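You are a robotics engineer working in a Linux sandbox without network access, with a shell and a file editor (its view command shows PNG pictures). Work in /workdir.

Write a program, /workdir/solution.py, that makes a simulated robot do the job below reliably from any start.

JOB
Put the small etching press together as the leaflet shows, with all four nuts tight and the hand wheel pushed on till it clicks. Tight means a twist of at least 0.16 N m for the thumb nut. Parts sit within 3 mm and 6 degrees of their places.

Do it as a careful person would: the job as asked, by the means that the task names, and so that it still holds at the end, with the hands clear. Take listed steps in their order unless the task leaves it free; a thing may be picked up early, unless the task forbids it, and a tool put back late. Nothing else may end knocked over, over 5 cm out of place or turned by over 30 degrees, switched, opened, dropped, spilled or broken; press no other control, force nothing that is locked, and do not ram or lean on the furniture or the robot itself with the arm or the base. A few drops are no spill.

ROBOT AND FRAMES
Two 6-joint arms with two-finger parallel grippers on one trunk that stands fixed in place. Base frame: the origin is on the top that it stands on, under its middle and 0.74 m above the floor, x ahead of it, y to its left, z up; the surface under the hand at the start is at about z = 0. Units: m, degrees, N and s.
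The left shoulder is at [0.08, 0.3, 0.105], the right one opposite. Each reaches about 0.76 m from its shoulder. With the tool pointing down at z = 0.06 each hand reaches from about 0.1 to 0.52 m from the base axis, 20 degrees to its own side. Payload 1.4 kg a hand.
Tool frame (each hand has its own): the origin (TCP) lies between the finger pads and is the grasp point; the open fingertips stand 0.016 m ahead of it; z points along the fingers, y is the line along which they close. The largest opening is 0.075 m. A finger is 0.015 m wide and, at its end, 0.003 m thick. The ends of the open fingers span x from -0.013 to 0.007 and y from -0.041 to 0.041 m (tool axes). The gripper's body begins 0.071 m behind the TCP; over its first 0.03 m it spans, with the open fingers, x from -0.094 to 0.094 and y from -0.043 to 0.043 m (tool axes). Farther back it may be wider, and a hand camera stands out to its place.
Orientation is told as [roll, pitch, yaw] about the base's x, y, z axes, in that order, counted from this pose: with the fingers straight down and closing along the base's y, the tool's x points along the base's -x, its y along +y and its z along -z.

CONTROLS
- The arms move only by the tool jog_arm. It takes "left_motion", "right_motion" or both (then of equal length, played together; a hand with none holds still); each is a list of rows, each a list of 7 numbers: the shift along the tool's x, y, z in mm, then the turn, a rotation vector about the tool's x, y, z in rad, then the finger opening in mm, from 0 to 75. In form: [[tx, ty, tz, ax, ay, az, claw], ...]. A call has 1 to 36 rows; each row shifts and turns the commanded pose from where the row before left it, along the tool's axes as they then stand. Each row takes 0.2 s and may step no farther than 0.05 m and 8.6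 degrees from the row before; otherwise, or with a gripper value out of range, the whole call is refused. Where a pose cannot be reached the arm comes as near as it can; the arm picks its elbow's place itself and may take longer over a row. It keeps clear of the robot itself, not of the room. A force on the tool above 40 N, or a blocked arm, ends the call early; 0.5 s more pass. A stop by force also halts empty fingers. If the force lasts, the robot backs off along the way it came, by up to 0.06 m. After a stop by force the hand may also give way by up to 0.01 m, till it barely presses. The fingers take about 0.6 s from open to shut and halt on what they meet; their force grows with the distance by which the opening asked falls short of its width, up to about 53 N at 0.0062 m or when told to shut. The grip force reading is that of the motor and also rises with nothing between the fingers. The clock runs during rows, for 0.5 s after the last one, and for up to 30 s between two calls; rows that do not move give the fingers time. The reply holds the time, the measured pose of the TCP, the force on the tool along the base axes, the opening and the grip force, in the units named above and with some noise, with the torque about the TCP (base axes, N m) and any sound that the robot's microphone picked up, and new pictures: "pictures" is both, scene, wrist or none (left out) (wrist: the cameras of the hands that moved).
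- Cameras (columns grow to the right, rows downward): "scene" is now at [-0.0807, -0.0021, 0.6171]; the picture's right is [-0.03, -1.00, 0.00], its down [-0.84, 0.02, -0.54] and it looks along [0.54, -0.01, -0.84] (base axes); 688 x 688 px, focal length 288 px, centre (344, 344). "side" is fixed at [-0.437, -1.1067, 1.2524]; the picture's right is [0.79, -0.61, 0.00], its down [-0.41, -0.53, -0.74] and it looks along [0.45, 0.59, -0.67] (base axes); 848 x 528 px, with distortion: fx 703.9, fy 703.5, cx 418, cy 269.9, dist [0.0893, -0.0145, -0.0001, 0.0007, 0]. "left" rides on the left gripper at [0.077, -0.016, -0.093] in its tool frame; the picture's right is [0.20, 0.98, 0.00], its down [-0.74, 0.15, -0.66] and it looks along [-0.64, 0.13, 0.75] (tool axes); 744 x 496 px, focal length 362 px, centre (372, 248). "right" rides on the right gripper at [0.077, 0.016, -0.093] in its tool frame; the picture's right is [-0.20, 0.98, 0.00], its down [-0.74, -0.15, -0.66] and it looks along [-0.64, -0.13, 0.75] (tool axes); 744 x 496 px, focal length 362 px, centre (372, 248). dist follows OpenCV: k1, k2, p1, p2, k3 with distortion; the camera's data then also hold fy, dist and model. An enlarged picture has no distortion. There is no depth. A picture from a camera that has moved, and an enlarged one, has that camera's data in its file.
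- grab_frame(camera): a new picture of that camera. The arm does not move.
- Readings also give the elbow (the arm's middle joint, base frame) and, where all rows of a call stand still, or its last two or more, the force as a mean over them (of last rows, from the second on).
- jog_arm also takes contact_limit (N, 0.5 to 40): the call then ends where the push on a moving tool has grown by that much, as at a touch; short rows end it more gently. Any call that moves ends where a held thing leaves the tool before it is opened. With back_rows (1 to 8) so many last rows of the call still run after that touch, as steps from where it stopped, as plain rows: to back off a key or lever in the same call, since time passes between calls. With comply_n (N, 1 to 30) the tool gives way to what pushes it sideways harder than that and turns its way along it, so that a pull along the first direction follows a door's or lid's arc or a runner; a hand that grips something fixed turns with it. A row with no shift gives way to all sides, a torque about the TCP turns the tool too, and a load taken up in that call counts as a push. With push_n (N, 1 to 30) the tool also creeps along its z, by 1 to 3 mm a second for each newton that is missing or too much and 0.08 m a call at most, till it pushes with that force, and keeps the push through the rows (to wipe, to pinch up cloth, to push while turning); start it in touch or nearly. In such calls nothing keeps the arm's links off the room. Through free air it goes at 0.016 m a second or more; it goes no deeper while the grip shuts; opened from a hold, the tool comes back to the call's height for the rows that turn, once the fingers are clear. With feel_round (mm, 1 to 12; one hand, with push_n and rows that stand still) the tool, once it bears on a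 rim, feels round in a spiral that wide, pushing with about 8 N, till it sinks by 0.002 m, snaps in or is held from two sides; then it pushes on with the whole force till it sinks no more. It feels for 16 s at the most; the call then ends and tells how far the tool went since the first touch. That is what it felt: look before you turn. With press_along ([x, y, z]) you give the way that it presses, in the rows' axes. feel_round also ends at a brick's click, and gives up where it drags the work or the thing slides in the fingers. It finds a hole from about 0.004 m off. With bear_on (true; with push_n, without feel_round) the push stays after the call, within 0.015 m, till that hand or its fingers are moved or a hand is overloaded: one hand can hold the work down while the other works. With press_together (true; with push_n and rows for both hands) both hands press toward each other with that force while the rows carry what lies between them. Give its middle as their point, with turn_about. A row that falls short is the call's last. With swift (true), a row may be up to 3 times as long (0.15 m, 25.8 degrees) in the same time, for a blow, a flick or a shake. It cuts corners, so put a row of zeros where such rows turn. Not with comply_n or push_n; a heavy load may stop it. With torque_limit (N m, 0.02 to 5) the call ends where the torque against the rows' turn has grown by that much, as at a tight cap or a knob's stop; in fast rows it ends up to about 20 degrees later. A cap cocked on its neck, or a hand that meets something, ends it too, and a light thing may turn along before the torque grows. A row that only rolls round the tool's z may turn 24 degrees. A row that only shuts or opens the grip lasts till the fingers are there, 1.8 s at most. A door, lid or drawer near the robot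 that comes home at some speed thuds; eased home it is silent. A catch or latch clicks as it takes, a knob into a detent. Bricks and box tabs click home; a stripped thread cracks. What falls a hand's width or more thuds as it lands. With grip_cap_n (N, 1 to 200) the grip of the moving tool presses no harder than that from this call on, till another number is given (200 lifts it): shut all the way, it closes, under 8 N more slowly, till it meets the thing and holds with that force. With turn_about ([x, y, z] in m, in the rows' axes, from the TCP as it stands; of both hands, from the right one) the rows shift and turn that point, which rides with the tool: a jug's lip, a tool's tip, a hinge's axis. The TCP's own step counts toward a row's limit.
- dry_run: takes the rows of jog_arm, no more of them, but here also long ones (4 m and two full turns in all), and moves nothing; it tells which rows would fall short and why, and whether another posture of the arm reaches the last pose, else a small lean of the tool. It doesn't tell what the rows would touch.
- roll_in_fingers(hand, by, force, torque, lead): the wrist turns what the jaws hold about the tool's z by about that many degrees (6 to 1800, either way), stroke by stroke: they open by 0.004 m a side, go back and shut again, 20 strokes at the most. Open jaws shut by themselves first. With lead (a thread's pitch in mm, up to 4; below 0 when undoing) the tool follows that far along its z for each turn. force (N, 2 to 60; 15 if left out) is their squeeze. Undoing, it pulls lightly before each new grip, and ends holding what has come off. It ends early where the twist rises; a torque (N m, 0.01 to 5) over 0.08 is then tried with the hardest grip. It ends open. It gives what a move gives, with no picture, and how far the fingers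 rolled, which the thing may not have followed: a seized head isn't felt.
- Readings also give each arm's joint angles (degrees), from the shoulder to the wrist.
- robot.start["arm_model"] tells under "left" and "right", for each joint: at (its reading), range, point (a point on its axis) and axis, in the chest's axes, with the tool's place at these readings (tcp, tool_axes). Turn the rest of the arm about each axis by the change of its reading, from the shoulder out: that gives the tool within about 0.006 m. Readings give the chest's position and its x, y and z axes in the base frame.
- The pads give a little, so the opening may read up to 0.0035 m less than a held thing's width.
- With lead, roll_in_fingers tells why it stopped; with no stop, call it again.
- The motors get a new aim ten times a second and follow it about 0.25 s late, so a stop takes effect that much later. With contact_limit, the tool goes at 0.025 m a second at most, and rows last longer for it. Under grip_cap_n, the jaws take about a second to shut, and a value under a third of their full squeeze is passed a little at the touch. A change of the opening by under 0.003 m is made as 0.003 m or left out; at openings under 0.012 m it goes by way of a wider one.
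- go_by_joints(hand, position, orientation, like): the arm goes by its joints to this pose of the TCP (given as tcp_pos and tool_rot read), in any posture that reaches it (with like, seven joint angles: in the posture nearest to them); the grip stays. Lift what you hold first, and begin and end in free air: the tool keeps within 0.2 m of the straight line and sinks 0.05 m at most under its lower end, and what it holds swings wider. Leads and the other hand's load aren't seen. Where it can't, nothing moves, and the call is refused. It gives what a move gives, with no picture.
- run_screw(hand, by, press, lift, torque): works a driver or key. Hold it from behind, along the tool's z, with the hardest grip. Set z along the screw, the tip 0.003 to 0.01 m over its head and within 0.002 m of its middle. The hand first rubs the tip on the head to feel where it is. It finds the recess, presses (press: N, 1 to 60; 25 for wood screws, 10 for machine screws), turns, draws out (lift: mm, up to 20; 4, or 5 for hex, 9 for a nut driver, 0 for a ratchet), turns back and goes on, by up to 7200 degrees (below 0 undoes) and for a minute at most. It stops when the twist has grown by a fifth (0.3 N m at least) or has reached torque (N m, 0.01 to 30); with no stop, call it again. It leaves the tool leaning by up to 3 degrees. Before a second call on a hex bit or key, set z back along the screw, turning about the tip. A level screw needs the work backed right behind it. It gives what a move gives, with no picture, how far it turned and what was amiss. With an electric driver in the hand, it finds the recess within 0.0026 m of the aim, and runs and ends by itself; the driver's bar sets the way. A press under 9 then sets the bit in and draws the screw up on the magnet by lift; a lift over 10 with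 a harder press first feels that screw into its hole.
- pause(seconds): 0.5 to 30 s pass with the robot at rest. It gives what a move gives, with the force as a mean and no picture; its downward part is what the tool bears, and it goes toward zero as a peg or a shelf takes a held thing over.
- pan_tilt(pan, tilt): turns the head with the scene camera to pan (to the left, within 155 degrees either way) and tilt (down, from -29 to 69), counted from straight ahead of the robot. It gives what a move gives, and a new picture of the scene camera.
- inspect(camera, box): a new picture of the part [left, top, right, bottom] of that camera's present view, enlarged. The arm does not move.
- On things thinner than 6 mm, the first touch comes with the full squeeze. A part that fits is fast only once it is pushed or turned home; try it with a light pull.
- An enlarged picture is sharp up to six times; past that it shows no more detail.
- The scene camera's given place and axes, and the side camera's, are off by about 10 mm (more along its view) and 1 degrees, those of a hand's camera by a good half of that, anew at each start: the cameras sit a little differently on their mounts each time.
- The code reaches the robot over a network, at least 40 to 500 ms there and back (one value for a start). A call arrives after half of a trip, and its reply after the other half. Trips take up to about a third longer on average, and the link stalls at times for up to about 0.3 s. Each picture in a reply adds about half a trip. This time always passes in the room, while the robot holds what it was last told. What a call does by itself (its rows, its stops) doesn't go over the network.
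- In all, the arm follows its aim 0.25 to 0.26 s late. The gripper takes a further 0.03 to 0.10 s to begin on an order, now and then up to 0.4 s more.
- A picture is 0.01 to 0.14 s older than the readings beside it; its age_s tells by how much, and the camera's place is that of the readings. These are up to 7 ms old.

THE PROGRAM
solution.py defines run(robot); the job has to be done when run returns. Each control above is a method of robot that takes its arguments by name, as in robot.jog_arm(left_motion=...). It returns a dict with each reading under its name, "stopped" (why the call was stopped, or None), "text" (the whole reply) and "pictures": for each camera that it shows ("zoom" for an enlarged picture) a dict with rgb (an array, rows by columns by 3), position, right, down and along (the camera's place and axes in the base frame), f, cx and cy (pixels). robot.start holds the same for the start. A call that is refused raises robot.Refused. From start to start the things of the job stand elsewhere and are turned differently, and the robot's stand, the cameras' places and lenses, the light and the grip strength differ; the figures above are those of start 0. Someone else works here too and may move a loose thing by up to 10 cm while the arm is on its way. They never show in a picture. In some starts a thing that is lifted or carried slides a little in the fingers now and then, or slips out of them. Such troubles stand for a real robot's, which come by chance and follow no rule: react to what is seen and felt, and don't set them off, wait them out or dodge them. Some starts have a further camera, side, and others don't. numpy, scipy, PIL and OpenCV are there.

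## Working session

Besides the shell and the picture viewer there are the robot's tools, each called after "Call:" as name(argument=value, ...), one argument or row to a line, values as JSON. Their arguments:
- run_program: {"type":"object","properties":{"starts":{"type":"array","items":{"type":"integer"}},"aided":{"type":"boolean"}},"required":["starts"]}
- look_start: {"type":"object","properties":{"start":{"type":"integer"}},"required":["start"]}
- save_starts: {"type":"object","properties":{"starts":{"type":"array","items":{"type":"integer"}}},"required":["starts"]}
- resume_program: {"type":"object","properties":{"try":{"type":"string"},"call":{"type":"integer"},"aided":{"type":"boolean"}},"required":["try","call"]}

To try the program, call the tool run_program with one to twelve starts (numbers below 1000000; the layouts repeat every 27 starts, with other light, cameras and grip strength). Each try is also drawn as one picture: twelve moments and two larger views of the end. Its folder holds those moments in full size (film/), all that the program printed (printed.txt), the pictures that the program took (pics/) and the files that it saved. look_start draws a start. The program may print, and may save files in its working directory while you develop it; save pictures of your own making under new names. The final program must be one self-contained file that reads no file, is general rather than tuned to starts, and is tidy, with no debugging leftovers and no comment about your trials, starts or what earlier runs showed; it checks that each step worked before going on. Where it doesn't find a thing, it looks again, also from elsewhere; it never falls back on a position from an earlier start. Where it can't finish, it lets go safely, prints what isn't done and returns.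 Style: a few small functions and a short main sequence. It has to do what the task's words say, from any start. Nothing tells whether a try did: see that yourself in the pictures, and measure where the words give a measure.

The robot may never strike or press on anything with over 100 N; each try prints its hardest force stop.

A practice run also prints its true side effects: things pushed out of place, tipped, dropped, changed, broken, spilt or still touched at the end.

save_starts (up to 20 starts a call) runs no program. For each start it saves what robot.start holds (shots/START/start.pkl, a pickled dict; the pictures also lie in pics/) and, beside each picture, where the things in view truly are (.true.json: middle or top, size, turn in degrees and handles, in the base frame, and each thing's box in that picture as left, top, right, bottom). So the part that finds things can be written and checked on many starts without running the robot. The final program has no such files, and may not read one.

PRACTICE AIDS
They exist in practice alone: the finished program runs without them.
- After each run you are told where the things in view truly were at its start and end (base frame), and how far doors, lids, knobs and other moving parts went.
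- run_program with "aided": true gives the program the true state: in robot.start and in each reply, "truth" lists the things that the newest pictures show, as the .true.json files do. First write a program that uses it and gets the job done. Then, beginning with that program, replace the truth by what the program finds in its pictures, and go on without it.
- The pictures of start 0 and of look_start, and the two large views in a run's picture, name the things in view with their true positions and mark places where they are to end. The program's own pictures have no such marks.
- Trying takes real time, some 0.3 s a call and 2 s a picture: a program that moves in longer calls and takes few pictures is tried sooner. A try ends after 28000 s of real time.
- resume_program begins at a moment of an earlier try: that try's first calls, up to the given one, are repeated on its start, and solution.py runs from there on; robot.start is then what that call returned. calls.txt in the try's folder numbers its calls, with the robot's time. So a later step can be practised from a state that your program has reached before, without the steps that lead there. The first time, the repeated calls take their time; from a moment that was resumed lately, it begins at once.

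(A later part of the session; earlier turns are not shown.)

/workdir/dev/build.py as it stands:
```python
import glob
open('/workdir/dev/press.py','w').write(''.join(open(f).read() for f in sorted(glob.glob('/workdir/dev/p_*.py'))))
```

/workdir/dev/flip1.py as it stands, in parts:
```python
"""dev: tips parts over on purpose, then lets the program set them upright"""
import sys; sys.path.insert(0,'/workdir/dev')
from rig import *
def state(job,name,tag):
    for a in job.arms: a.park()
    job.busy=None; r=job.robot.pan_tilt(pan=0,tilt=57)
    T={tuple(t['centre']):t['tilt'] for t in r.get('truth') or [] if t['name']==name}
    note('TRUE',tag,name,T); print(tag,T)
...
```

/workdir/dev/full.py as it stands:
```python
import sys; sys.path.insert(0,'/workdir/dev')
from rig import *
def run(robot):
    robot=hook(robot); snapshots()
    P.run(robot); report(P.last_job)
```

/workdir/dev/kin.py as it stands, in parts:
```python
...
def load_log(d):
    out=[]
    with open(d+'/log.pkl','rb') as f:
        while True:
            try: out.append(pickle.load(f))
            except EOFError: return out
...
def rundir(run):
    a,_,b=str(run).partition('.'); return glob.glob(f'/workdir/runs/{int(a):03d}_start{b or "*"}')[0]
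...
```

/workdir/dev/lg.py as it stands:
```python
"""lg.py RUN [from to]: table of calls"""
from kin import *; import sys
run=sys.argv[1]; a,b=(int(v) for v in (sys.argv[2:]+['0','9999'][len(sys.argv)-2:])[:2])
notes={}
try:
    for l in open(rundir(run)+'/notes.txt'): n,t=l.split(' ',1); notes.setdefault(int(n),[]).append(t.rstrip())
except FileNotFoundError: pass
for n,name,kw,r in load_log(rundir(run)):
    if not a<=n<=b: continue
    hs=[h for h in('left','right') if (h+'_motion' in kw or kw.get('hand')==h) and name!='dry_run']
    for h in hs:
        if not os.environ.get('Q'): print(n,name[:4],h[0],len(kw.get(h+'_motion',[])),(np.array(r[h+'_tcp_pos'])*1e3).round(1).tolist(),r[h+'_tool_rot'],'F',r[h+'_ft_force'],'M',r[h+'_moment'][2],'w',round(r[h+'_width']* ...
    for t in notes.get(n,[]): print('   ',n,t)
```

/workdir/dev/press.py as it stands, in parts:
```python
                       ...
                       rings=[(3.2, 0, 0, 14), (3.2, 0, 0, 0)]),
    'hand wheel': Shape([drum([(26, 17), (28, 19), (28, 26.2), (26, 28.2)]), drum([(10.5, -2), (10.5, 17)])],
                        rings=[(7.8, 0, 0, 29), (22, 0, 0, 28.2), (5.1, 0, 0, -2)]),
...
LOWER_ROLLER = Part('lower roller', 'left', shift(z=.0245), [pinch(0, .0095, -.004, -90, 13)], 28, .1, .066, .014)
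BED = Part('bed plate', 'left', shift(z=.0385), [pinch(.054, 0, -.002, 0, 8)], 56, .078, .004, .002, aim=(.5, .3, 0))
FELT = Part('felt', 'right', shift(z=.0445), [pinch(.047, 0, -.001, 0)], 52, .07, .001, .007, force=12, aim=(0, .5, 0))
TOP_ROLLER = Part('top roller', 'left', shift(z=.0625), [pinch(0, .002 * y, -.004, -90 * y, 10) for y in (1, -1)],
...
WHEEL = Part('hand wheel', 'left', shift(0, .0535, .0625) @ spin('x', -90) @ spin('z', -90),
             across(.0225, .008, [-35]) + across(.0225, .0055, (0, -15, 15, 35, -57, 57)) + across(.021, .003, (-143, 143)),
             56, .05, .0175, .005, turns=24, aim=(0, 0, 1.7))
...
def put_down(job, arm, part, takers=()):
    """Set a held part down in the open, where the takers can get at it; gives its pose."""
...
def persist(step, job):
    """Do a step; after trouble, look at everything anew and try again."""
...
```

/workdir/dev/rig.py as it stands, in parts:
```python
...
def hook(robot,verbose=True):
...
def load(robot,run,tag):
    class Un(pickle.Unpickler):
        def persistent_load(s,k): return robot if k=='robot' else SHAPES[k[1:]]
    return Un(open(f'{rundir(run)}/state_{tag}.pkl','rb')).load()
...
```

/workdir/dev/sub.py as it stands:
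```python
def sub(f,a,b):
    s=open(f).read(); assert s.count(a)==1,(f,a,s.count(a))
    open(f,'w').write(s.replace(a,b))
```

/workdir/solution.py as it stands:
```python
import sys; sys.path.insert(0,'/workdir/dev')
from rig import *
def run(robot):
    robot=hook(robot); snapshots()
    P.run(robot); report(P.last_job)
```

```bash
cd /workdir/dev; cat > e.py <<'E'
from sub import sub
sub('p_6part.py','force=12, aim=(0, .5, 0))','force=12, aim=(.2, .5, 0))')
sub('p_6part.py','aim=(.5, .3, 0))','aim=(.8, .6, 0))')
E
python3 e.py; python3 build.py; awk 'length>124' press.py | grep -v "note("; grep -n "^13[0-3] " ../runs/040_start1/calls.txt | cut -c1-100; cat > flip2.py <<'E'
import sys; sys.path.insert(0,'/workdir/dev')
from rig import *
import flip1
def run(robot):
    robot=hook(robot); job=load(robot,'40.1','dumpedfliph'); flip1.WHERE=None
    persist(flip1.right_it,job); put_down(job,job.left,WHEEL); flip1.state(job,'hand wheel','after')
E
cp flip2.py ../solution.py; sed -n 128,134p ../runs/040_start1/calls.txt | cut -c1-100
```

```text
130:130 226.5 s inspect
131:131 226.6 s inspect
132:132 226.8 s inspect
133:133 233.9 s jog_arm
128 225.1 s jog_arm
129 226.3 s pan_tilt
130 226.5 s inspect
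131 226.6 s inspect
132 226.8 s inspect
133 233.9 s jog_arm
134 234.2 s dry_run
```

Call:
resume_program(
  try="040_start1",
  call=132,
  aided=true,
)

```text
start 1: the program ran to its end; ended at 398 s after 75 calls; force stops 0; side effects: none; picture: runs/042_start1/film.png
truly, at the start (base frame, m): press frame middle [0.375, 0.021, 0.05], turned -160.0 degrees; lower roller middle [0.327, 0.2, 0.019], turned -87.0 degrees; bed plate middle [0.444, 0.276, 0.016], turned -87.0 degrees; felt pad middle [0.295, -0.24, 0.015], turned -90.0 degrees; top roller middle [0.314, 0.275, 0.019], turned -87.0 degrees; bearing bar middle [0.375, -0.22, 0.016], turned -90.0 degrees; bearing bar middle [0.44, -0.22, 0.016], turned -90.0 degrees; thumb nut middle [0.319, -0.504, 0.007], turned 127.0 degrees; thumb nut middle [0.367, -0.446, 0.007], turned -96.0 degrees; thumb nut middle [0.394, -0.352, 0.012], turned 70.0 degrees; thumb nut middle [0.411, -0.307, 0.012], turned -94.0 degrees; hand wheel middle [0.303, -0.384, 0.02], turned -105.0 degrees; roller tray middle [0.369, 0.272, 0.007], turned -87.0 degrees; fittings tray middle [0.365, -0.28, 0.008], turned -90.0 degrees; yellow t-shirt middle [0.603, -0.421, 0.032], its own corners (two of the hem, then the upper outer ends) [[0.524, -0.425, 0.001], [0.596, -0.417, 0.001], [0.652, -0.519, 0.001], [0.548, -0.344, 0.001]], the middle of its top edge [0.687, -0.443, 0.005], 21% lying open; fern print tea towel middle [0.614, 0.422, 0.029], its own corners [[0.506, 0.454, 0.001], [0.582, 0.358, 0.001], [0.649, 0.361, 0.001], [0.599, 0.512, 0.001]], 22% lying open
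truly, at the end (base frame, m): press frame middle [0.201, -0.031, 0.05], turned 177.0 degrees; lower roller middle [0.327, 0.2, 0.019], turned -87.0 degrees; bed plate middle [0.444, 0.276, 0.016], turned -87.0 degrees; felt pad middle [0.295, -0.24, 0.015], turned -90.0 degrees; top roller middle [0.314, 0.275, 0.019], turned -87.0 degrees; bearing bar middle [0.375, -0.22, 0.016], turned -90.0 degrees; bearing bar middle [0.44, -0.22, 0.016], turned -90.0 degrees; thumb nut middle [0.319, -0.504, 0.007], turned 127.0 degrees; thumb nut middle [0.367, -0.446, 0.007], turned -96.0 degrees; thumb nut middle [0.394, -0.352, 0.012], turned 70.0 degrees; thumb nut middle [0.411, -0.307, 0.012], turned -94.0 degrees; hand wheel middle [0.181, 0.103, 0.015], turned -81.0 degrees; roller tray middle [0.369, 0.272, 0.007], turned -87.0 degrees; fittings tray middle [0.365, -0.28, 0.008], turned -90.0 degrees
  held [1.2 0.1 -0.7 | 0.1 -0.4 -0.4] call 58
after {(0.181, 0.103, 0.015): 0}
```

```bash
cd /workdir/dev; grep -E "SIZE|GRASP|HELD|PUT|TROUBLE|SURVEY" ../runs/042_start1/notes.txt | cut -c1-120; python3 - <<'E'
from rig import *
print(''.join((list(b)[0][0].upper() if 'fall short' in r['text'] else list(b)[0][0]) if a=='dry_run' else '.' for k,a,b,r in load_log(rundir('42.1'))))
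E
cp full.py ../solution.py; mkdir -p old43; cp p_*.py old43/
```

```text
5 SIZE hand wheel [299.6 -383.4 35.2 | 171.7 -0.2 -2.1] tilt 172 slant 0
10 SIZE hand wheel [302.8 -387.6 35.0 | 171.3 -0.6 -0.9] tilt 171 slant 108
18 GRASP hand wheel [2.6 -0.8 1.9 | -0.2 -0.8 -0.2]
21 HELD [3.1 -0.3 -1.5 | -0.4 0.7 -0.0]
25 PUT [184.3 98.8 28.0 | 127.3 -0.0 127.3]
44 SIZE hand wheel [164.0 106.0 5.9 | -71.3 -5.7 -156.1] tilt 49 slant 92
49 SIZE hand wheel [165.6 106.4 7.9 | -71.3 -4.7 -156.4] tilt 49 slant 0
55 GRASP hand wheel [2.0 1.4 -0.2 | 0.2 0.4 -0.3]
58 HELD [1.2 0.1 -0.7 | 0.1 -0.4 -0.4]
59 PUT [190.0 110.0 2.0 | 0.0 0.0 0.0]
..r...r.................rl...............l...l.............l................
```

Call:
run_program(
  starts=[108,110,112,115,122,123],
)

```text
start 108: the program ran to its end; ended at 1940 s after 976 calls; force stops 0; side effects: none; picture: runs/043_start108/film.png
truly, at the start (base frame, m): press frame middle [0.338, 0.038, 0.05], turned -142.0 degrees; lower roller middle [0.325, 0.25, 0.019], turned -93.0 degrees; bed plate middle [0.449, 0.314, 0.016], turned -93.0 degrees; felt pad middle [0.295, -0.19, 0.015], turned -90.0 degrees; top roller middle [0.32, 0.325, 0.019], turned -93.0 degrees; bearing bar middle [0.375, -0.17, 0.016], turned -90.0 degrees; bearing bar middle [0.44, -0.17, 0.016], turned -90.0 degrees; thumb nut middle [0.475, -0.396, 0.007], turned -137.0 degrees; thumb nut middle [0.355, -0.453, 0.007], turned 162.0 degrees; thumb nut middle [0.466, -0.269, 0.012], turned -141.0 degrees; thumb nut middle [0.4, -0.367, 0.009], turned 139.0 degrees; hand wheel middle [0.259, -0.312, 0.02], turned -92.0 degrees; roller tray middle [0.374, 0.318, 0.007], turned -93.0 degrees; fittings tray middle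 [0.365, -0.23, 0.008], turned -90.0 degrees; yellow t-shirt middle [0.603, -0.371, 0.032], its own corners (two of the hem, then the upper outer ends) [[0.524, -0.375, 0.001], [0.596, -0.367, 0.001], [0.652, -0.469, 0.001], [0.548, -0.294, 0.001]], the middle of its top edge [0.687, -0.393, 0.005], 21% lying open; fern print tea towel middle [0.614, 0.472, 0.029], its own corners [[0.506, 0.504, 0.001], [0.582, 0.408, 0.001], [0.649, 0.411, 0.001], [0.599, 0.562, 0.001]], 22% lying open
truly, at the end (base frame, m): press frame middle [0.216, -0.033, 0.05], turned 179.0 degrees; lower roller middle [0.215, -0.034, 0.025], turned 179.0 degrees; bed plate middle [0.215, -0.034, 0.042], turned 179.0 degrees; felt pad middle [0.216, -0.034, 0.047], turned -1.0 degrees; top roller middle [0.216, -0.025, 0.062], turned 179.0 degrees; bearing bar middle [0.216, -0.075, 0.078], turned 178.0 degrees; bearing bar middle [0.217, 0.008, 0.078], turned 178.0 degrees; thumb nut middle [0.241, -0.075, 0.095], turned -74.0 degrees; thumb nut middle [0.243, 0.007, 0.095], turned -113.0 degrees; thumb nut middle [0.191, 0.008, 0.095], turned -88.0 degrees; thumb nut middle [0.189, -0.074, 0.095], turned -93.0 degrees; hand wheel middle [0.217, 0.033, 0.062], turned 179.0 degrees; roller tray middle [0.374, 0.318, 0.007], turned -93.0 degrees
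the thumb nut is not where it was; looking again
The press is put together.

start 110: the program ran to its end; ended at 1984 s after 969 calls; force stops 0; side effects: none; picture: runs/043_start110/film.png
truly, at the start (base frame, m): press frame middle [0.415, -0.025, 0.05], turned -117.0 degrees; lower roller middle [0.327, 0.176, 0.019], turned -87.0 degrees; bed plate middle [0.443, 0.253, 0.016], turned -87.0 degrees; felt pad middle [0.295, -0.24, 0.015], turned -90.0 degrees; top roller middle [0.313, 0.251, 0.019], turned -87.0 degrees; bearing bar middle [0.375, -0.22, 0.016], turned -90.0 degrees; bearing bar middle [0.44, -0.22, 0.016], turned -90.0 degrees; thumb nut middle [0.407, -0.43, 0.007], turned -1.0 degrees; thumb nut middle [0.347, -0.445, 0.007], turned -149.0 degrees; thumb nut middle [0.379, -0.302, 0.012], turned -19.0 degrees; thumb nut middle [0.46, -0.47, 0.007], turned -155.0 degrees; hand wheel middle [0.186, -0.281, 0.015], turned 138.0 degrees; roller tray middle [0.368, 0.249, 0.007], turned -87.0 degrees; fittings tray middle [0.365, -0.28, 0.008], turned -90.0 degrees; yellow t-shirt middle [0.603, -0.421, 0.032], its own corners (two of the hem, then the upper outer ends) [[0.524, -0.425, 0.001], [0.596, -0.417, 0.001], [0.652, -0.519, 0.001], [0.548, -0.344, 0.001]], the middle of its top edge [0.687, -0.443, 0.005], 21% lying open; fern print tea towel middle [0.614, 0.422, 0.029], its own corners [[0.506, 0.454, 0.001], [0.582, 0.358, 0.001], [0.649, 0.361, 0.001], [0.599, 0.512, 0.001]], 22% lying open
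truly, at the end (base frame, m): press frame middle [0.233, -0.028, 0.05], turned 178.0 degrees; lower roller middle [0.232, -0.029, 0.025], turned 178.0 degrees; bed plate middle [0.232, -0.028, 0.042], turned -2.0 degrees; felt pad middle [0.234, -0.028, 0.047], turned 177.0 degrees; top roller middle [0.233, -0.019, 0.062], turned 178.0 degrees; bearing bar middle [0.232, -0.07, 0.078], turned 178.0 degrees; bearing bar middle [0.235, 0.012, 0.078], turned 178.0 degrees; thumb nut middle [0.205, -0.068, 0.095], turned 105.0 degrees; thumb nut middle [0.261, 0.012, 0.095], turned -70.0 degrees; thumb nut middle [0.209, 0.014, 0.095], turned 40.0 degrees; thumb nut middle [0.257, -0.07, 0.095], turned -81.0 degrees; hand wheel middle [0.235, 0.038, 0.062], turned -2.0 degrees; fittings tray middle [0.365, -0.28, 0.008], turned -90.0 degrees; roller tray middle [0.368, 0.249, 0.007], turned -87.0 degrees
The press is put together.

start 112: the program ran to its end; ended at 1981 s after 959 calls; force stops 0; side effects: none; picture: runs/043_start112/film.png
truly, at the start (base frame, m): press frame middle [0.353, -0.067, 0.05], turned 136.0 degrees; lower roller middle [0.323, 0.137, 0.019], turned -89.0 degrees; bed plate middle [0.442, 0.209, 0.016], turned -89.0 degrees; felt pad middle [0.295, -0.29, 0.015], turned -90.0 degrees; top roller middle [0.312, 0.212, 0.019], turned -89.0 degrees; bearing bar middle [0.375, -0.27, 0.016], turned -90.0 degrees; bearing bar middle [0.44, -0.27, 0.016], turned -90.0 degrees; thumb nut middle [0.315, -0.446, 0.013], turned 15.0 degrees; thumb nut middle [0.328, -0.494, 0.007], turned 146.0 degrees; thumb nut middle [0.372, -0.551, 0.007], turned 41.0 degrees; thumb nut middle [0.355, -0.4, 0.012], turned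 -112.0 degrees; hand wheel middle [0.208, -0.394, 0.015], turned 135.0 degrees; roller tray middle [0.367, 0.208, 0.007], turned -89.0 degrees; fern print tea towel middle [0.614, 0.372, 0.029], its own corners [[0.506, 0.404, 0.001], [0.582, 0.308, 0.001], [0.649, 0.311, 0.001], [0.599, 0.462, 0.001]], 22% lying open; fittings tray middle [0.365, -0.33, 0.008], turned -90.0 degrees; press leaflet middle [0.618, -0.082, 0.133], turned -89.0 degrees
truly, at the end (base frame, m): press frame middle [0.205, -0.021, 0.05], turned -180.0 degrees; lower roller middle [0.204, -0.021, 0.025], turned -180.0 degrees; bed plate middle [0.204, -0.021, 0.042], turned 0.0 degrees; felt pad middle [0.206, -0.02, 0.047], turned -180.0 degrees; top roller middle [0.205, -0.012, 0.062], turned 180.0 degrees; bearing bar middle [0.204, 0.021, 0.078], turned -180.0 degrees; bearing bar middle [0.205, -0.062, 0.078], turned -180.0 degrees; thumb nut middle [0.179, -0.062, 0.095], turned 149.0 degrees; thumb nut middle [0.231, -0.062, 0.095], turned -145.0 degrees; thumb nut middle [0.23, 0.02, 0.095], turned 71.0 degrees; thumb nut middle [0.178, 0.02, 0.095], turned -70.0 degrees; hand wheel middle [0.205, 0.046, 0.062], turned -1.0 degrees; fittings tray middle [0.365, -0.33, 0.008], turned -90.0 degrees
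The press is put together.

start 115: the program ran to its end; ended at 2092 s after 926 calls; force stops 0; side effects: none; picture: runs/043_start115/film.png
truly, at the start (base frame, m): press frame middle [0.384, -0.003, 0.05], turned 171.0 degrees; lower roller middle [0.318, 0.149, 0.019], turned -92.0 degrees; bed plate middle [0.441, 0.214, 0.016], turned -92.0 degrees; felt pad middle [0.295, -0.24, 0.015], turned -90.0 degrees; top roller middle [0.312, 0.224, 0.019], turned -92.0 degrees; bearing bar middle [0.375, -0.22, 0.016], turned -90.0 degrees; bearing bar middle [0.44, -0.22, 0.016], turned -90.0 degrees; thumb nut middle [0.454, -0.476, 0.007], turned 85.0 degrees; thumb nut middle [0.347, -0.416, 0.009], turned -22.0 degrees; thumb nut middle [0.352, -0.324, 0.012], turned 140.0 degrees; thumb nut middle [0.404, -0.327, 0.012], turned -85.0 degrees; hand wheel middle [0.228, -0.387, 0.015], turned 18.0 degrees; fittings tray middle [0.365, -0.28, 0.008], turned -90.0 degrees; roller tray middle [0.366, 0.217, 0.007], turned -92.0 degrees; yellow t-shirt middle [0.603, -0.421, 0.032], its own corners (two of the hem, then the upper outer ends) [[0.524, -0.425, 0.001], [0.596, -0.417, 0.001], [0.652, -0.519, 0.001], [0.548, -0.344, 0.001]], the middle of its top edge [0.687, -0.443, 0.005], 21% lying open; fern print tea towel middle [0.614, 0.422, 0.029], its own corners [[0.506, 0.454, 0.001], [0.582, 0.358, 0.001], [0.649, 0.361, 0.001], [0.599, 0.512, 0.001]], 22% lying open
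truly, at the end (base frame, m): press frame middle [0.203, -0.023, 0.05], turned -179.0 degrees; lower roller middle [0.203, -0.024, 0.025], turned -179.0 degrees; bed plate middle [0.202, -0.024, 0.042], turned 1.0 degrees; felt pad middle [0.203, -0.023, 0.047], turned -179.0 degrees; top roller middle [0.203, -0.015, 0.062], turned -178.0 degrees; bearing bar middle [0.202, 0.017, 0.078], turned -179.0 degrees; bearing bar middle [0.204, -0.064, 0.078], turned -179.0 degrees; thumb nut middle [0.228, 0.018, 0.095], turned -124.0 degrees; thumb nut middle [0.178, -0.065, 0.095], turned 113.0 degrees; thumb nut middle [0.23, -0.064, 0.095], turned 174.0 degrees; thumb nut middle [0.176, 0.017, 0.095], turned -99.0 degrees; hand wheel middle [0.201, 0.043, 0.062], turned 2.0 degrees; fittings tray middle [0.365, -0.28, 0.008], turned -90.0 degrees
The press is put together.

start 122: the program ran to its end; ended at 3107 s after 1353 calls; force stops 0; side effects: none; picture: runs/043_start122/film.png
truly, at the start (base frame, m): press frame middle [0.361, 0.091, 0.05], turned 102.0 degrees; lower roller middle [0.328, 0.294, 0.019], turned -88.0 degrees; bed plate middle [0.445, 0.369, 0.016], turned -88.0 degrees; felt pad middle [0.295, -0.14, 0.015], turned -90.0 degrees; top roller middle [0.316, 0.369, 0.019], turned -88.0 degrees; bearing bar middle [0.375, -0.12, 0.016], turned -90.0 degrees; bearing bar middle [0.44, -0.12, 0.016], turned -90.0 degrees; thumb nut middle [0.41, -0.198, 0.012], turned 28.0 degrees; thumb nut middle [0.258, -0.334, 0.007], turned -159.0 degrees; thumb nut middle [0.463, -0.288, 0.012], turned -122.0 degrees; thumb nut middle [0.378, -0.359, 0.007], turned 138.0 degrees; hand wheel middle [0.228, -0.261, 0.015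], turned -46.0 degrees; roller tray middle [0.37, 0.366, 0.007], turned -88.0 degrees; fittings tray middle [0.365, -0.18, 0.008], turned -90.0 degrees; yellow t-shirt middle [0.603, -0.321, 0.032], its own corners (two of the hem, then the upper outer ends) [[0.524, -0.325, 0.001], [0.596, -0.317, 0.001], [0.652, -0.419, 0.001], [0.548, -0.244, 0.001]], the middle of its top edge [0.687, -0.343, 0.005], 21% lying open; press leaflet middle [0.62, 0.09, 0.133], turned -90.0 degrees
truly, at the end (base frame, m): press frame middle [0.204, 0.028, 0.05], turned 179.0 degrees; lower roller middle [0.203, 0.027, 0.025], turned 179.0 degrees; bed plate middle [0.204, 0.028, 0.042], turned 179.0 degrees; felt pad middle [0.206, 0.028, 0.047], turned 179.0 degrees; top roller middle [0.204, 0.036, 0.062], turned 180.0 degrees; bearing bar middle [0.204, 0.068, 0.078], turned 179.0 degrees; bearing bar middle [0.203, -0.014, 0.078], turned 179.0 degrees; thumb nut middle [0.178, 0.069, 0.095], turned -31.0 degrees; thumb nut middle [0.229, -0.014, 0.095], turned -80.0 degrees; thumb nut middle [0.23, 0.068, 0.095], turned -37.0 degrees; thumb nut middle [0.177, -0.013, 0.095], turned -54.0 degrees; hand wheel middle [0.204, 0.094, 0.062], turned -1.0 degrees; roller tray middle [0.37, 0.366, 0.007], turned -88.0 degrees
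it is not clear how the thumb nut lies; looking again
The press is put together.

start 123: the program ran to its end; ended at 661 s after 398 calls; force stops 0; side effects: none; picture: runs/043_start123/film.png
truly, at the start (base frame, m): press frame middle [0.261, 0.185, 0.05], turned -107.0 degrees; lower roller middle [0.225, 0.397, 0.019], turned -87.0 degrees; bed plate middle [0.34, 0.474, 0.016], turned -87.0 degrees; felt pad middle [0.195, -0.04, 0.015], turned -90.0 degrees; top roller middle [0.211, 0.471, 0.019], turned -87.0 degrees; bearing bar middle [0.275, -0.02, 0.016], turned -90.0 degrees; bearing bar middle [0.34, -0.02, 0.016], turned -90.0 degrees; thumb nut middle [0.345, -0.166, 0.012], turned -119.0 degrees; thumb nut middle [0.351, -0.119, 0.012], turned 27.0 degrees; thumb nut middle [0.288, -0.283, 0.007], turned 21.0 degrees; thumb nut middle [0.377, -0.251, 0.007], turned 19.0 degrees; hand wheel middle [0.088, -0.058, 0.015], turned 104.0 degrees; press leaflet middle [0.52, 0.19, 0.133], turned -90.0 degrees; yellow t-shirt middle [0.503, -0.221, 0.032], its own corners (two of the hem, then the upper outer ends) [[0.424, -0.225, 0.001], [0.496, -0.217, 0.001], [0.552, -0.319, 0.001], [0.448, -0.144, 0.001]], the middle of its top edge [0.587, -0.243, 0.005], 21% lying open; roller tray middle [0.265, 0.47, 0.007], turned -87.0 degrees; fittings tray middle [0.265, -0.08, 0.008], turned -90.0 degrees
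truly, at the end (base frame, m): press frame middle [0.266, 0.114, 0.05], turned -179.0 degrees; lower roller middle [0.265, 0.113, 0.025], turned -179.0 degrees; bed plate middle [0.262, 0.113, 0.042], turned -179.0 degrees; felt pad middle [0.262, 0.113, 0.047], turned 1.0 degrees; top roller middle [0.211, 0.471, 0.019], turned -87.0 degrees; bearing bar middle [0.275, -0.02, 0.016], turned -90.0 degrees; bearing bar middle [0.34, -0.02, 0.016], turned -90.0 degrees; thumb nut middle [0.345, -0.166, 0.012], turned -119.0 degrees; thumb nut middle [0.351, -0.119, 0.012], turned 27.0 degrees; thumb nut middle [0.288, -0.283, 0.007], turned 21.0 degrees; thumb nut middle [0.377, -0.251, 0.007], turned 19.0 degrees; hand wheel middle [0.088, -0.058, 0.015], turned 104.0 degrees; roller tray middle [0.266, 0.47, 0.007], turned -87.0 degrees; fern print tea towel middle [0.514, 0.622, 0.029], its own corners [[0.406, 0.654, 0.001], [0.482, 0.558, 0.001], [0.549, 0.561, 0.001], [0.499, 0.712, 0.001]], 22% lying open
the felt does not sit right; looking again
the left hand is held up; looking again
the left hand is held up; looking again
the left hand is held up; looking again
the left hand is held up; looking again
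the left hand is held up; looking again
the fingers do not close on the felt alone; looking again
the left hand is held up; looking again
Stopped: the left hand is held up. Not done: felt, top roller, bearing bar, bearing bar, thumb nut, thumb nut, thumb nut, thumb nut, hand wheel.
```

```bash
cd /workdir/dev; Q=1 python3 lg.py 43.123 125 260 | grep -v "follow miss" | cut -c1-150 | grep -v "match shape.*\(0\.[0-4]\)" | head -120
```

```text
    126 match bed plate 0.94 moved [-0.0 -0.4 -0.3 | 0.5 0.1 -0.2]
    126 STEER [0.2 -1.5 -0.6 | -0.2 0.7 0.2]
    128 match bed plate 1.00 moved [0.8 -0.5 -0.5 | 0.5 0.1 0.1]
    128 STEER [-0.0 -0.3 -0.3 | 0.1 1.2 0.1]
    130 GRASP bed plate [-0.1 -0.7 -0.5 | -0.1 0.9 -0.1]
    133 match bed plate 0.95 moved [-0.9 0.3 0.7 | -0.8 -0.0 -0.8]
    133 HELD [-0.7 0.8 -1.1 | 0.0 -0.1 0.8]
    136 match bed plate 0.96 moved [0.2 0.1 -0.4 | -0.1 -0.1 -0.0]
    136 STEER [-3.3 0.3 1.0 | 0.1 0.2 0.2]
    138 match bed plate 0.94 moved [-0.3 -0.1 -0.3 | -0.0 -0.3 0.0]
    138 STEER [0.4 0.9 9.4 | -0.5 -0.6 0.1]
    140 match bed plate 0.94 moved [0.1 0.0 -0.1 | 0.0 -0.0 -0.0]
    140 STEER [-0.7 0.6 0.3 | 0.3 -0.3 0.1]
    142 match bed plate 0.96 moved [0.0 -0.0 0.1 | -0.1 0.0 0.0]
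    142 STEER [-1.0 1.2 -0.5 | 0.5 -0.1 -0.0]
    144 match bed plate 0.94 moved [-0.1 0.0 0.0 | -0.1 -0.0 0.0]
    144 STEER [-0.8 -0.4 -0.6 | -0.1 -0.1 -0.1]
    146 match bed plate 0.94 moved [-0.0 -0.0 0.0 | -0.1 0.0 -0.0]
    146 STEER [-0.8 -0.5 -0.7 | -0.1 -0.1 -0.1]
    148 match bed plate 0.95 moved [0.0 -0.0 -0.0 | -0.0 -0.0 0.0]
    148 STEER [-0.3 0.2 -1.0 | 0.1 -0.2 -0.0]
    149 LOWER [1.5 0.3 0.1 | 0.1 -0.4 0.1]
    150 LOWER [0.2 -0.8 -1.0 | -0.3 -0.1 -0.1]
    151 match bed plate 0.91 moved [-0.3 -0.0 0.0 | 0.1 -0.0 0.0]
    151 LOW bed plate [0.2 -0.7 -0.5 | -0.2 -0.2 -0.0]
    156 match bed plate 0.99 moved [-0.0 -0.6 -1.6 | -0.0 -0.4 -0.1]
    156 SEAT bed plate [-0.0 -0.6 -1.6 | -0.1 -0.4 -0.1] 0.99 [] []
    156 STATE mount2 263.1
    163 match felt 1.00 moved [3.1 -3.6 2.1 | -0.5 -0.0 1.9]
    163 SIZE felt [193.1 -37.7 15.1 | -0.5 0.4 90.8] tilt 1 slant 0
    166 match felt 1.00 moved [-1.4 -0.7 -0.2 | 0.1 0.0 -0.0]
    166 STEER [-0.9 1.4 8.8 | 0.1 0.2 0.2]
    168 match felt 1.00 moved [0.4 -0.1 0.1 | 0.0 -0.0 0.0]
    168 STEER [0.4 0.2 -0.5 | -0.1 -0.1 0.1]
    169 GRASP felt [0.1 -0.7 -0.4 | -0.1 -0.1 0.0]
    172 match felt 1.00 moved [0.1 -0.0 1.2 | -0.0 -0.1 0.1]
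    172 HELD [0.0 0.1 -1.5 | -0.1 0.1 -0.1]
    175 match felt 1.00 moved [1.7 0.0 -0.2 | 0.4 -0.1 -0.1]
    175 STEER [1.7 2.7 0.2 | 1.3 0.4 0.2]
    177 match felt 0.99 moved [-1.4 -0.0 0.1 | -0.1 0.2 0.1]
    177 STEER [-0.5 0.5 7.9 | -0.4 -0.2 0.3]
    179 match felt 0.99 moved [-0.0 0.0 -0.1 | -0.1 -0.2 -0.0]
    179 STEER [0.6 -0.4 1.1 | -0.5 -0.9 0.0]
    181 match felt 0.99 moved [-0.0 0.0 0.0 | -0.1 -0.0 0.0]
    181 STEER [0.2 -0.3 1.0 | -0.5 -0.8 0.1]
    182 LOWER [-0.8 0.4 2.7 | -0.3 -0.6 0.1]
    183 LOWER [-0.9 0.3 2.8 | -0.4 -0.6 0.1]
    184 match felt 1.00 moved [0.0 -0.0 -0.0 | -0.0 0.0 0.0]
    184 LOW felt [-0.5 0.8 3.2 | -0.3 -0.4 0.1]
    189 match felt 1.00 moved [-3.1 0.5 -0.9 | -0.0 -0.1 0.2]
    189 SEAT felt [-3.1 0.6 -1.0 | -0.0 -0.1 0.2] 1.0 [] []
    189 TROUBLE the felt does not sit right
    203 match tray 0.94 moved [7.0 2.9 -6.8 | 0.0 0.0 -1.1]
    203 match tray 0.23 moved [7.2 9.4 9.3 | 0.0 0.0 -4.1]
    203 match tray 0.83 moved [8.3 4.5 -2.2 | 0.0 0.0 28.9]
    203 match tray 0.62 moved [-5.1 12.4 4.1 | 0.0 0.0 2.3]
    203 match tray 0.54 moved [1.6 12.7 -4.0 | 0.0 0.0 -27.7]
    203 match tray 0.28 moved [-10.3 7.4 -2.4 | 0.0 0.0 7.5]
    203 match tray 0.32 moved [2.2 21.4 -11.9 | 0.0 0.0 -1.2]
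    203 match tray 0.24 moved [17.5 22.8 1.0 | 0.0 0.0 7.4]
    203 match tray 0.23 moved [13.2 22.1 -3.2 | 0.0 0.0 4.4]
    203 match felt 0.47 moved [-0.3 8.6 -3.4 | 0.0 0.0 -1.1]
    203 match felt 0.56 moved [0.0 -0.4 -1.5 | 0.0 0.0 -1.6]
    203 match felt 0.37 moved [2.2 -0.7 7.1 | 0.0 0.0 -0.2]
    203 match felt 0.49 moved [5.9 -7.0 3.9 | 0.0 0.0 -1.3]
    203 match felt 0.48 moved [0.9 -0.5 -0.0 | 0.0 0.0 -0.8]
    203 match hand wheel 0.89 moved [0.3 0.7 -2.2 | 0.0 0.0 -0.2]
    203 match hand wheel 0.56 moved [1.4 -8.7 -9.4 | 0.0 0.0 -0.2]
    203 match hand wheel 0.57 moved [1.8 -7.8 -9.0 | 3.4 -1.5 -0.3]
    203 match hand wheel 0.60 moved [4.5 -6.0 6.3 | -1.6 -0.9 0.0]
    203 match hand wheel 0.49 moved [3.0 -5.8 -9.1 | -0.3 1.4 0.5]
    203 match hand wheel 0.52 moved [3.3 -7.2 -2.7 | -1.1 4.7 1.7]
    203 match hand wheel 0.49 moved [-0.1 3.0 6.8 | -5.1 6.6 2.6]
    203 match hand wheel 0.51 moved [1.1 -3.2 -0.6 | -8.7 10.9 -0.7]
    203 match hand wheel 0.48 moved [-0.4 1.1 -0.9 | -1.1 2.4 -1.5]
    203 match hand wheel 0.46 moved [-0.1 1.2 -1.0 | -1.4 4.1 -1.8]
    203 match hand wheel 0.47 moved [1.4 -6.2 -2.6 | 6.7 4.0 3.2]
    203 match hand wheel 0.49 moved [2.0 -5.8 -4.8 | 5.4 -2.5 1.5]
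    203 match hand wheel 0.51 moved [1.0 -3.0 -6.7 | 3.0 -1.2 -0.7]
    203 match hand wheel 0.52 moved [0.8 -6.4 -9.7 | -3.6 5.1 6.8]
    203 match hand wheel 0.45 moved [-1.4 4.9 2.9 | 6.0 6.0 -6.0]
    203 match hand wheel 0.57 moved [-0.2 0.4 3.8 | 4.3 -1.0 -2.1]
    203 match hand wheel 0.58 moved [0.5 -1.0 -14.3 | 0.6 6.9 -7.3]
    203 match hand wheel 0.53 moved [1.3 -6.9 -2.2 | 4.3 8.6 -2.1]
    203 match hand wheel 0.54 moved [1.6 -9.4 1.1 | 4.1 -2.3 4.8]
    203 match hand wheel 0.48 moved [2.3 -4.7 -3.3 | 4.0 1.6 4.6]
    203 match hand wheel 0.65 moved [1.2 -2.2 -17.6 | 7.4 -0.0 18.4]
    203 match hand wheel 0.54 moved [-2.3 -2.7 -4.6 | 7.2 6.6 -10.9]
    203 match hand wheel 0.51 moved [-0.1 -6.1 -14.1 | -0.4 6.3 -0.8]
    203 match hand wheel 0.52 moved [-0.6 0.6 -9.5 | 6.9 -6.9 0.9]
    203 match hand wheel 0.46 moved [4.4 -0.5 2.1 | 8.9 -0.0 6.7]
    203 match hand wheel 0.59 moved [-1.3 -1.2 -6.7 | 1.1 1.2 6.7]
    203 match hand wheel 0.57 moved [-0.1 -0.0 -10.2 | 0.2 -4.2 -8.6]
    203 match hand wheel 0.53 moved [5.6 -5.6 -7.5 | 0.7 -1.1 1.0]
    203 match hand wheel 0.44 moved [2.1 -4.5 -2.2 | 0.0 0.0 0.3]
    203 match hand wheel 0.47 moved [0.5 -4.4 0.0 | 8.6 -4.6 -0.3]
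    203 match hand wheel 0.48 moved [5.7 -6.7 10.9 | 4.2 -9.9 -0.8]
    203 match hand wheel 0.41 moved [1.9 -4.1 -2.8 | 4.3 4.4 2.0]
    203 match hand wheel 0.45 moved [3.7 -5.5 -2.6 | 5.5 -9.4 -3.6]
    203 match hand wheel 0.44 moved [2.7 -5.6 6.6 | 5.5 9.6 -2.9]
    203 match hand wheel 0.48 moved [6.4 -10.0 9.9 | -1.7 6.4 -1.6]
    203 match hand wheel 0.41 moved [5.4 -6.4 19.2 | 10.5 8.3 -5.1]
    203 match hand wheel 0.42 moved [7.4 -11.7 19.1 | 7.2 12.6 -2.6]
    203 match hand wheel 0.38 moved [0.5 -3.6 -5.3 | 3.6 -4.2 1.4]
    203 match hand wheel 0.42 moved [1.1 -4.2 -6.6 | 1.5 1.7 1.3]
    203 match hand wheel 0.42 moved [5.3 -4.4 8.3 | -0.2 8.0 8.3]
    203 match hand wheel 0.44 moved [1.3 -7.1 3.9 | 4.6 1.2 -2.6]
    203 match hand wheel 0.67 moved [0.6 -0.2 -46.3 | 0.5 3.2 -0.6]
    203 match hand wheel 0.47 moved [6.3 -8.5 11.1 | 10.7 -7.5 -2.3]
    203 match hand wheel 0.38 moved [3.3 -2.2 13.5 | 1.6 1.3 -1.3]
    203 match hand wheel 0.43 moved [-0.2 -10.7 7.7 | 7.3 1.7 4.0]
    203 match hand wheel 0.45 moved [0.9 -6.8 -2.7 | 3.1 -1.4 3.1]
    203 match hand wheel 0.46 moved [1.5 -2.4 -5.8 | 3.1 -0.8 1.9]
    203 match hand wheel 0.33 moved [5.5 0.1 -2.0 | -1.6 -0.1 2.6]
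    203 match hand wheel 0.31 moved [4.0 0.2 17.4 | -5.5 -5.3 0.6]
    203 match hand wheel 0.42 moved [1.1 -8.2 -4.8 | 0.3 -1.4 -4.4]
    203 match hand wheel 0.42 moved [8.4 -8.6 6.0 | 6.7 -6.9 -9.3]
    203 match hand wheel 0.44 moved [4.9 0.1 -0.1 | 1.2 0.1 -1.4]
    203 match hand wheel 0.31 moved [-1.8 -1.9 -0.2 | 2.7 2.8 0.3]
    203 match hand wheel 0.45 moved [-0.3 -7.4 -0.9 | -0.2 4.3 11.9]
```

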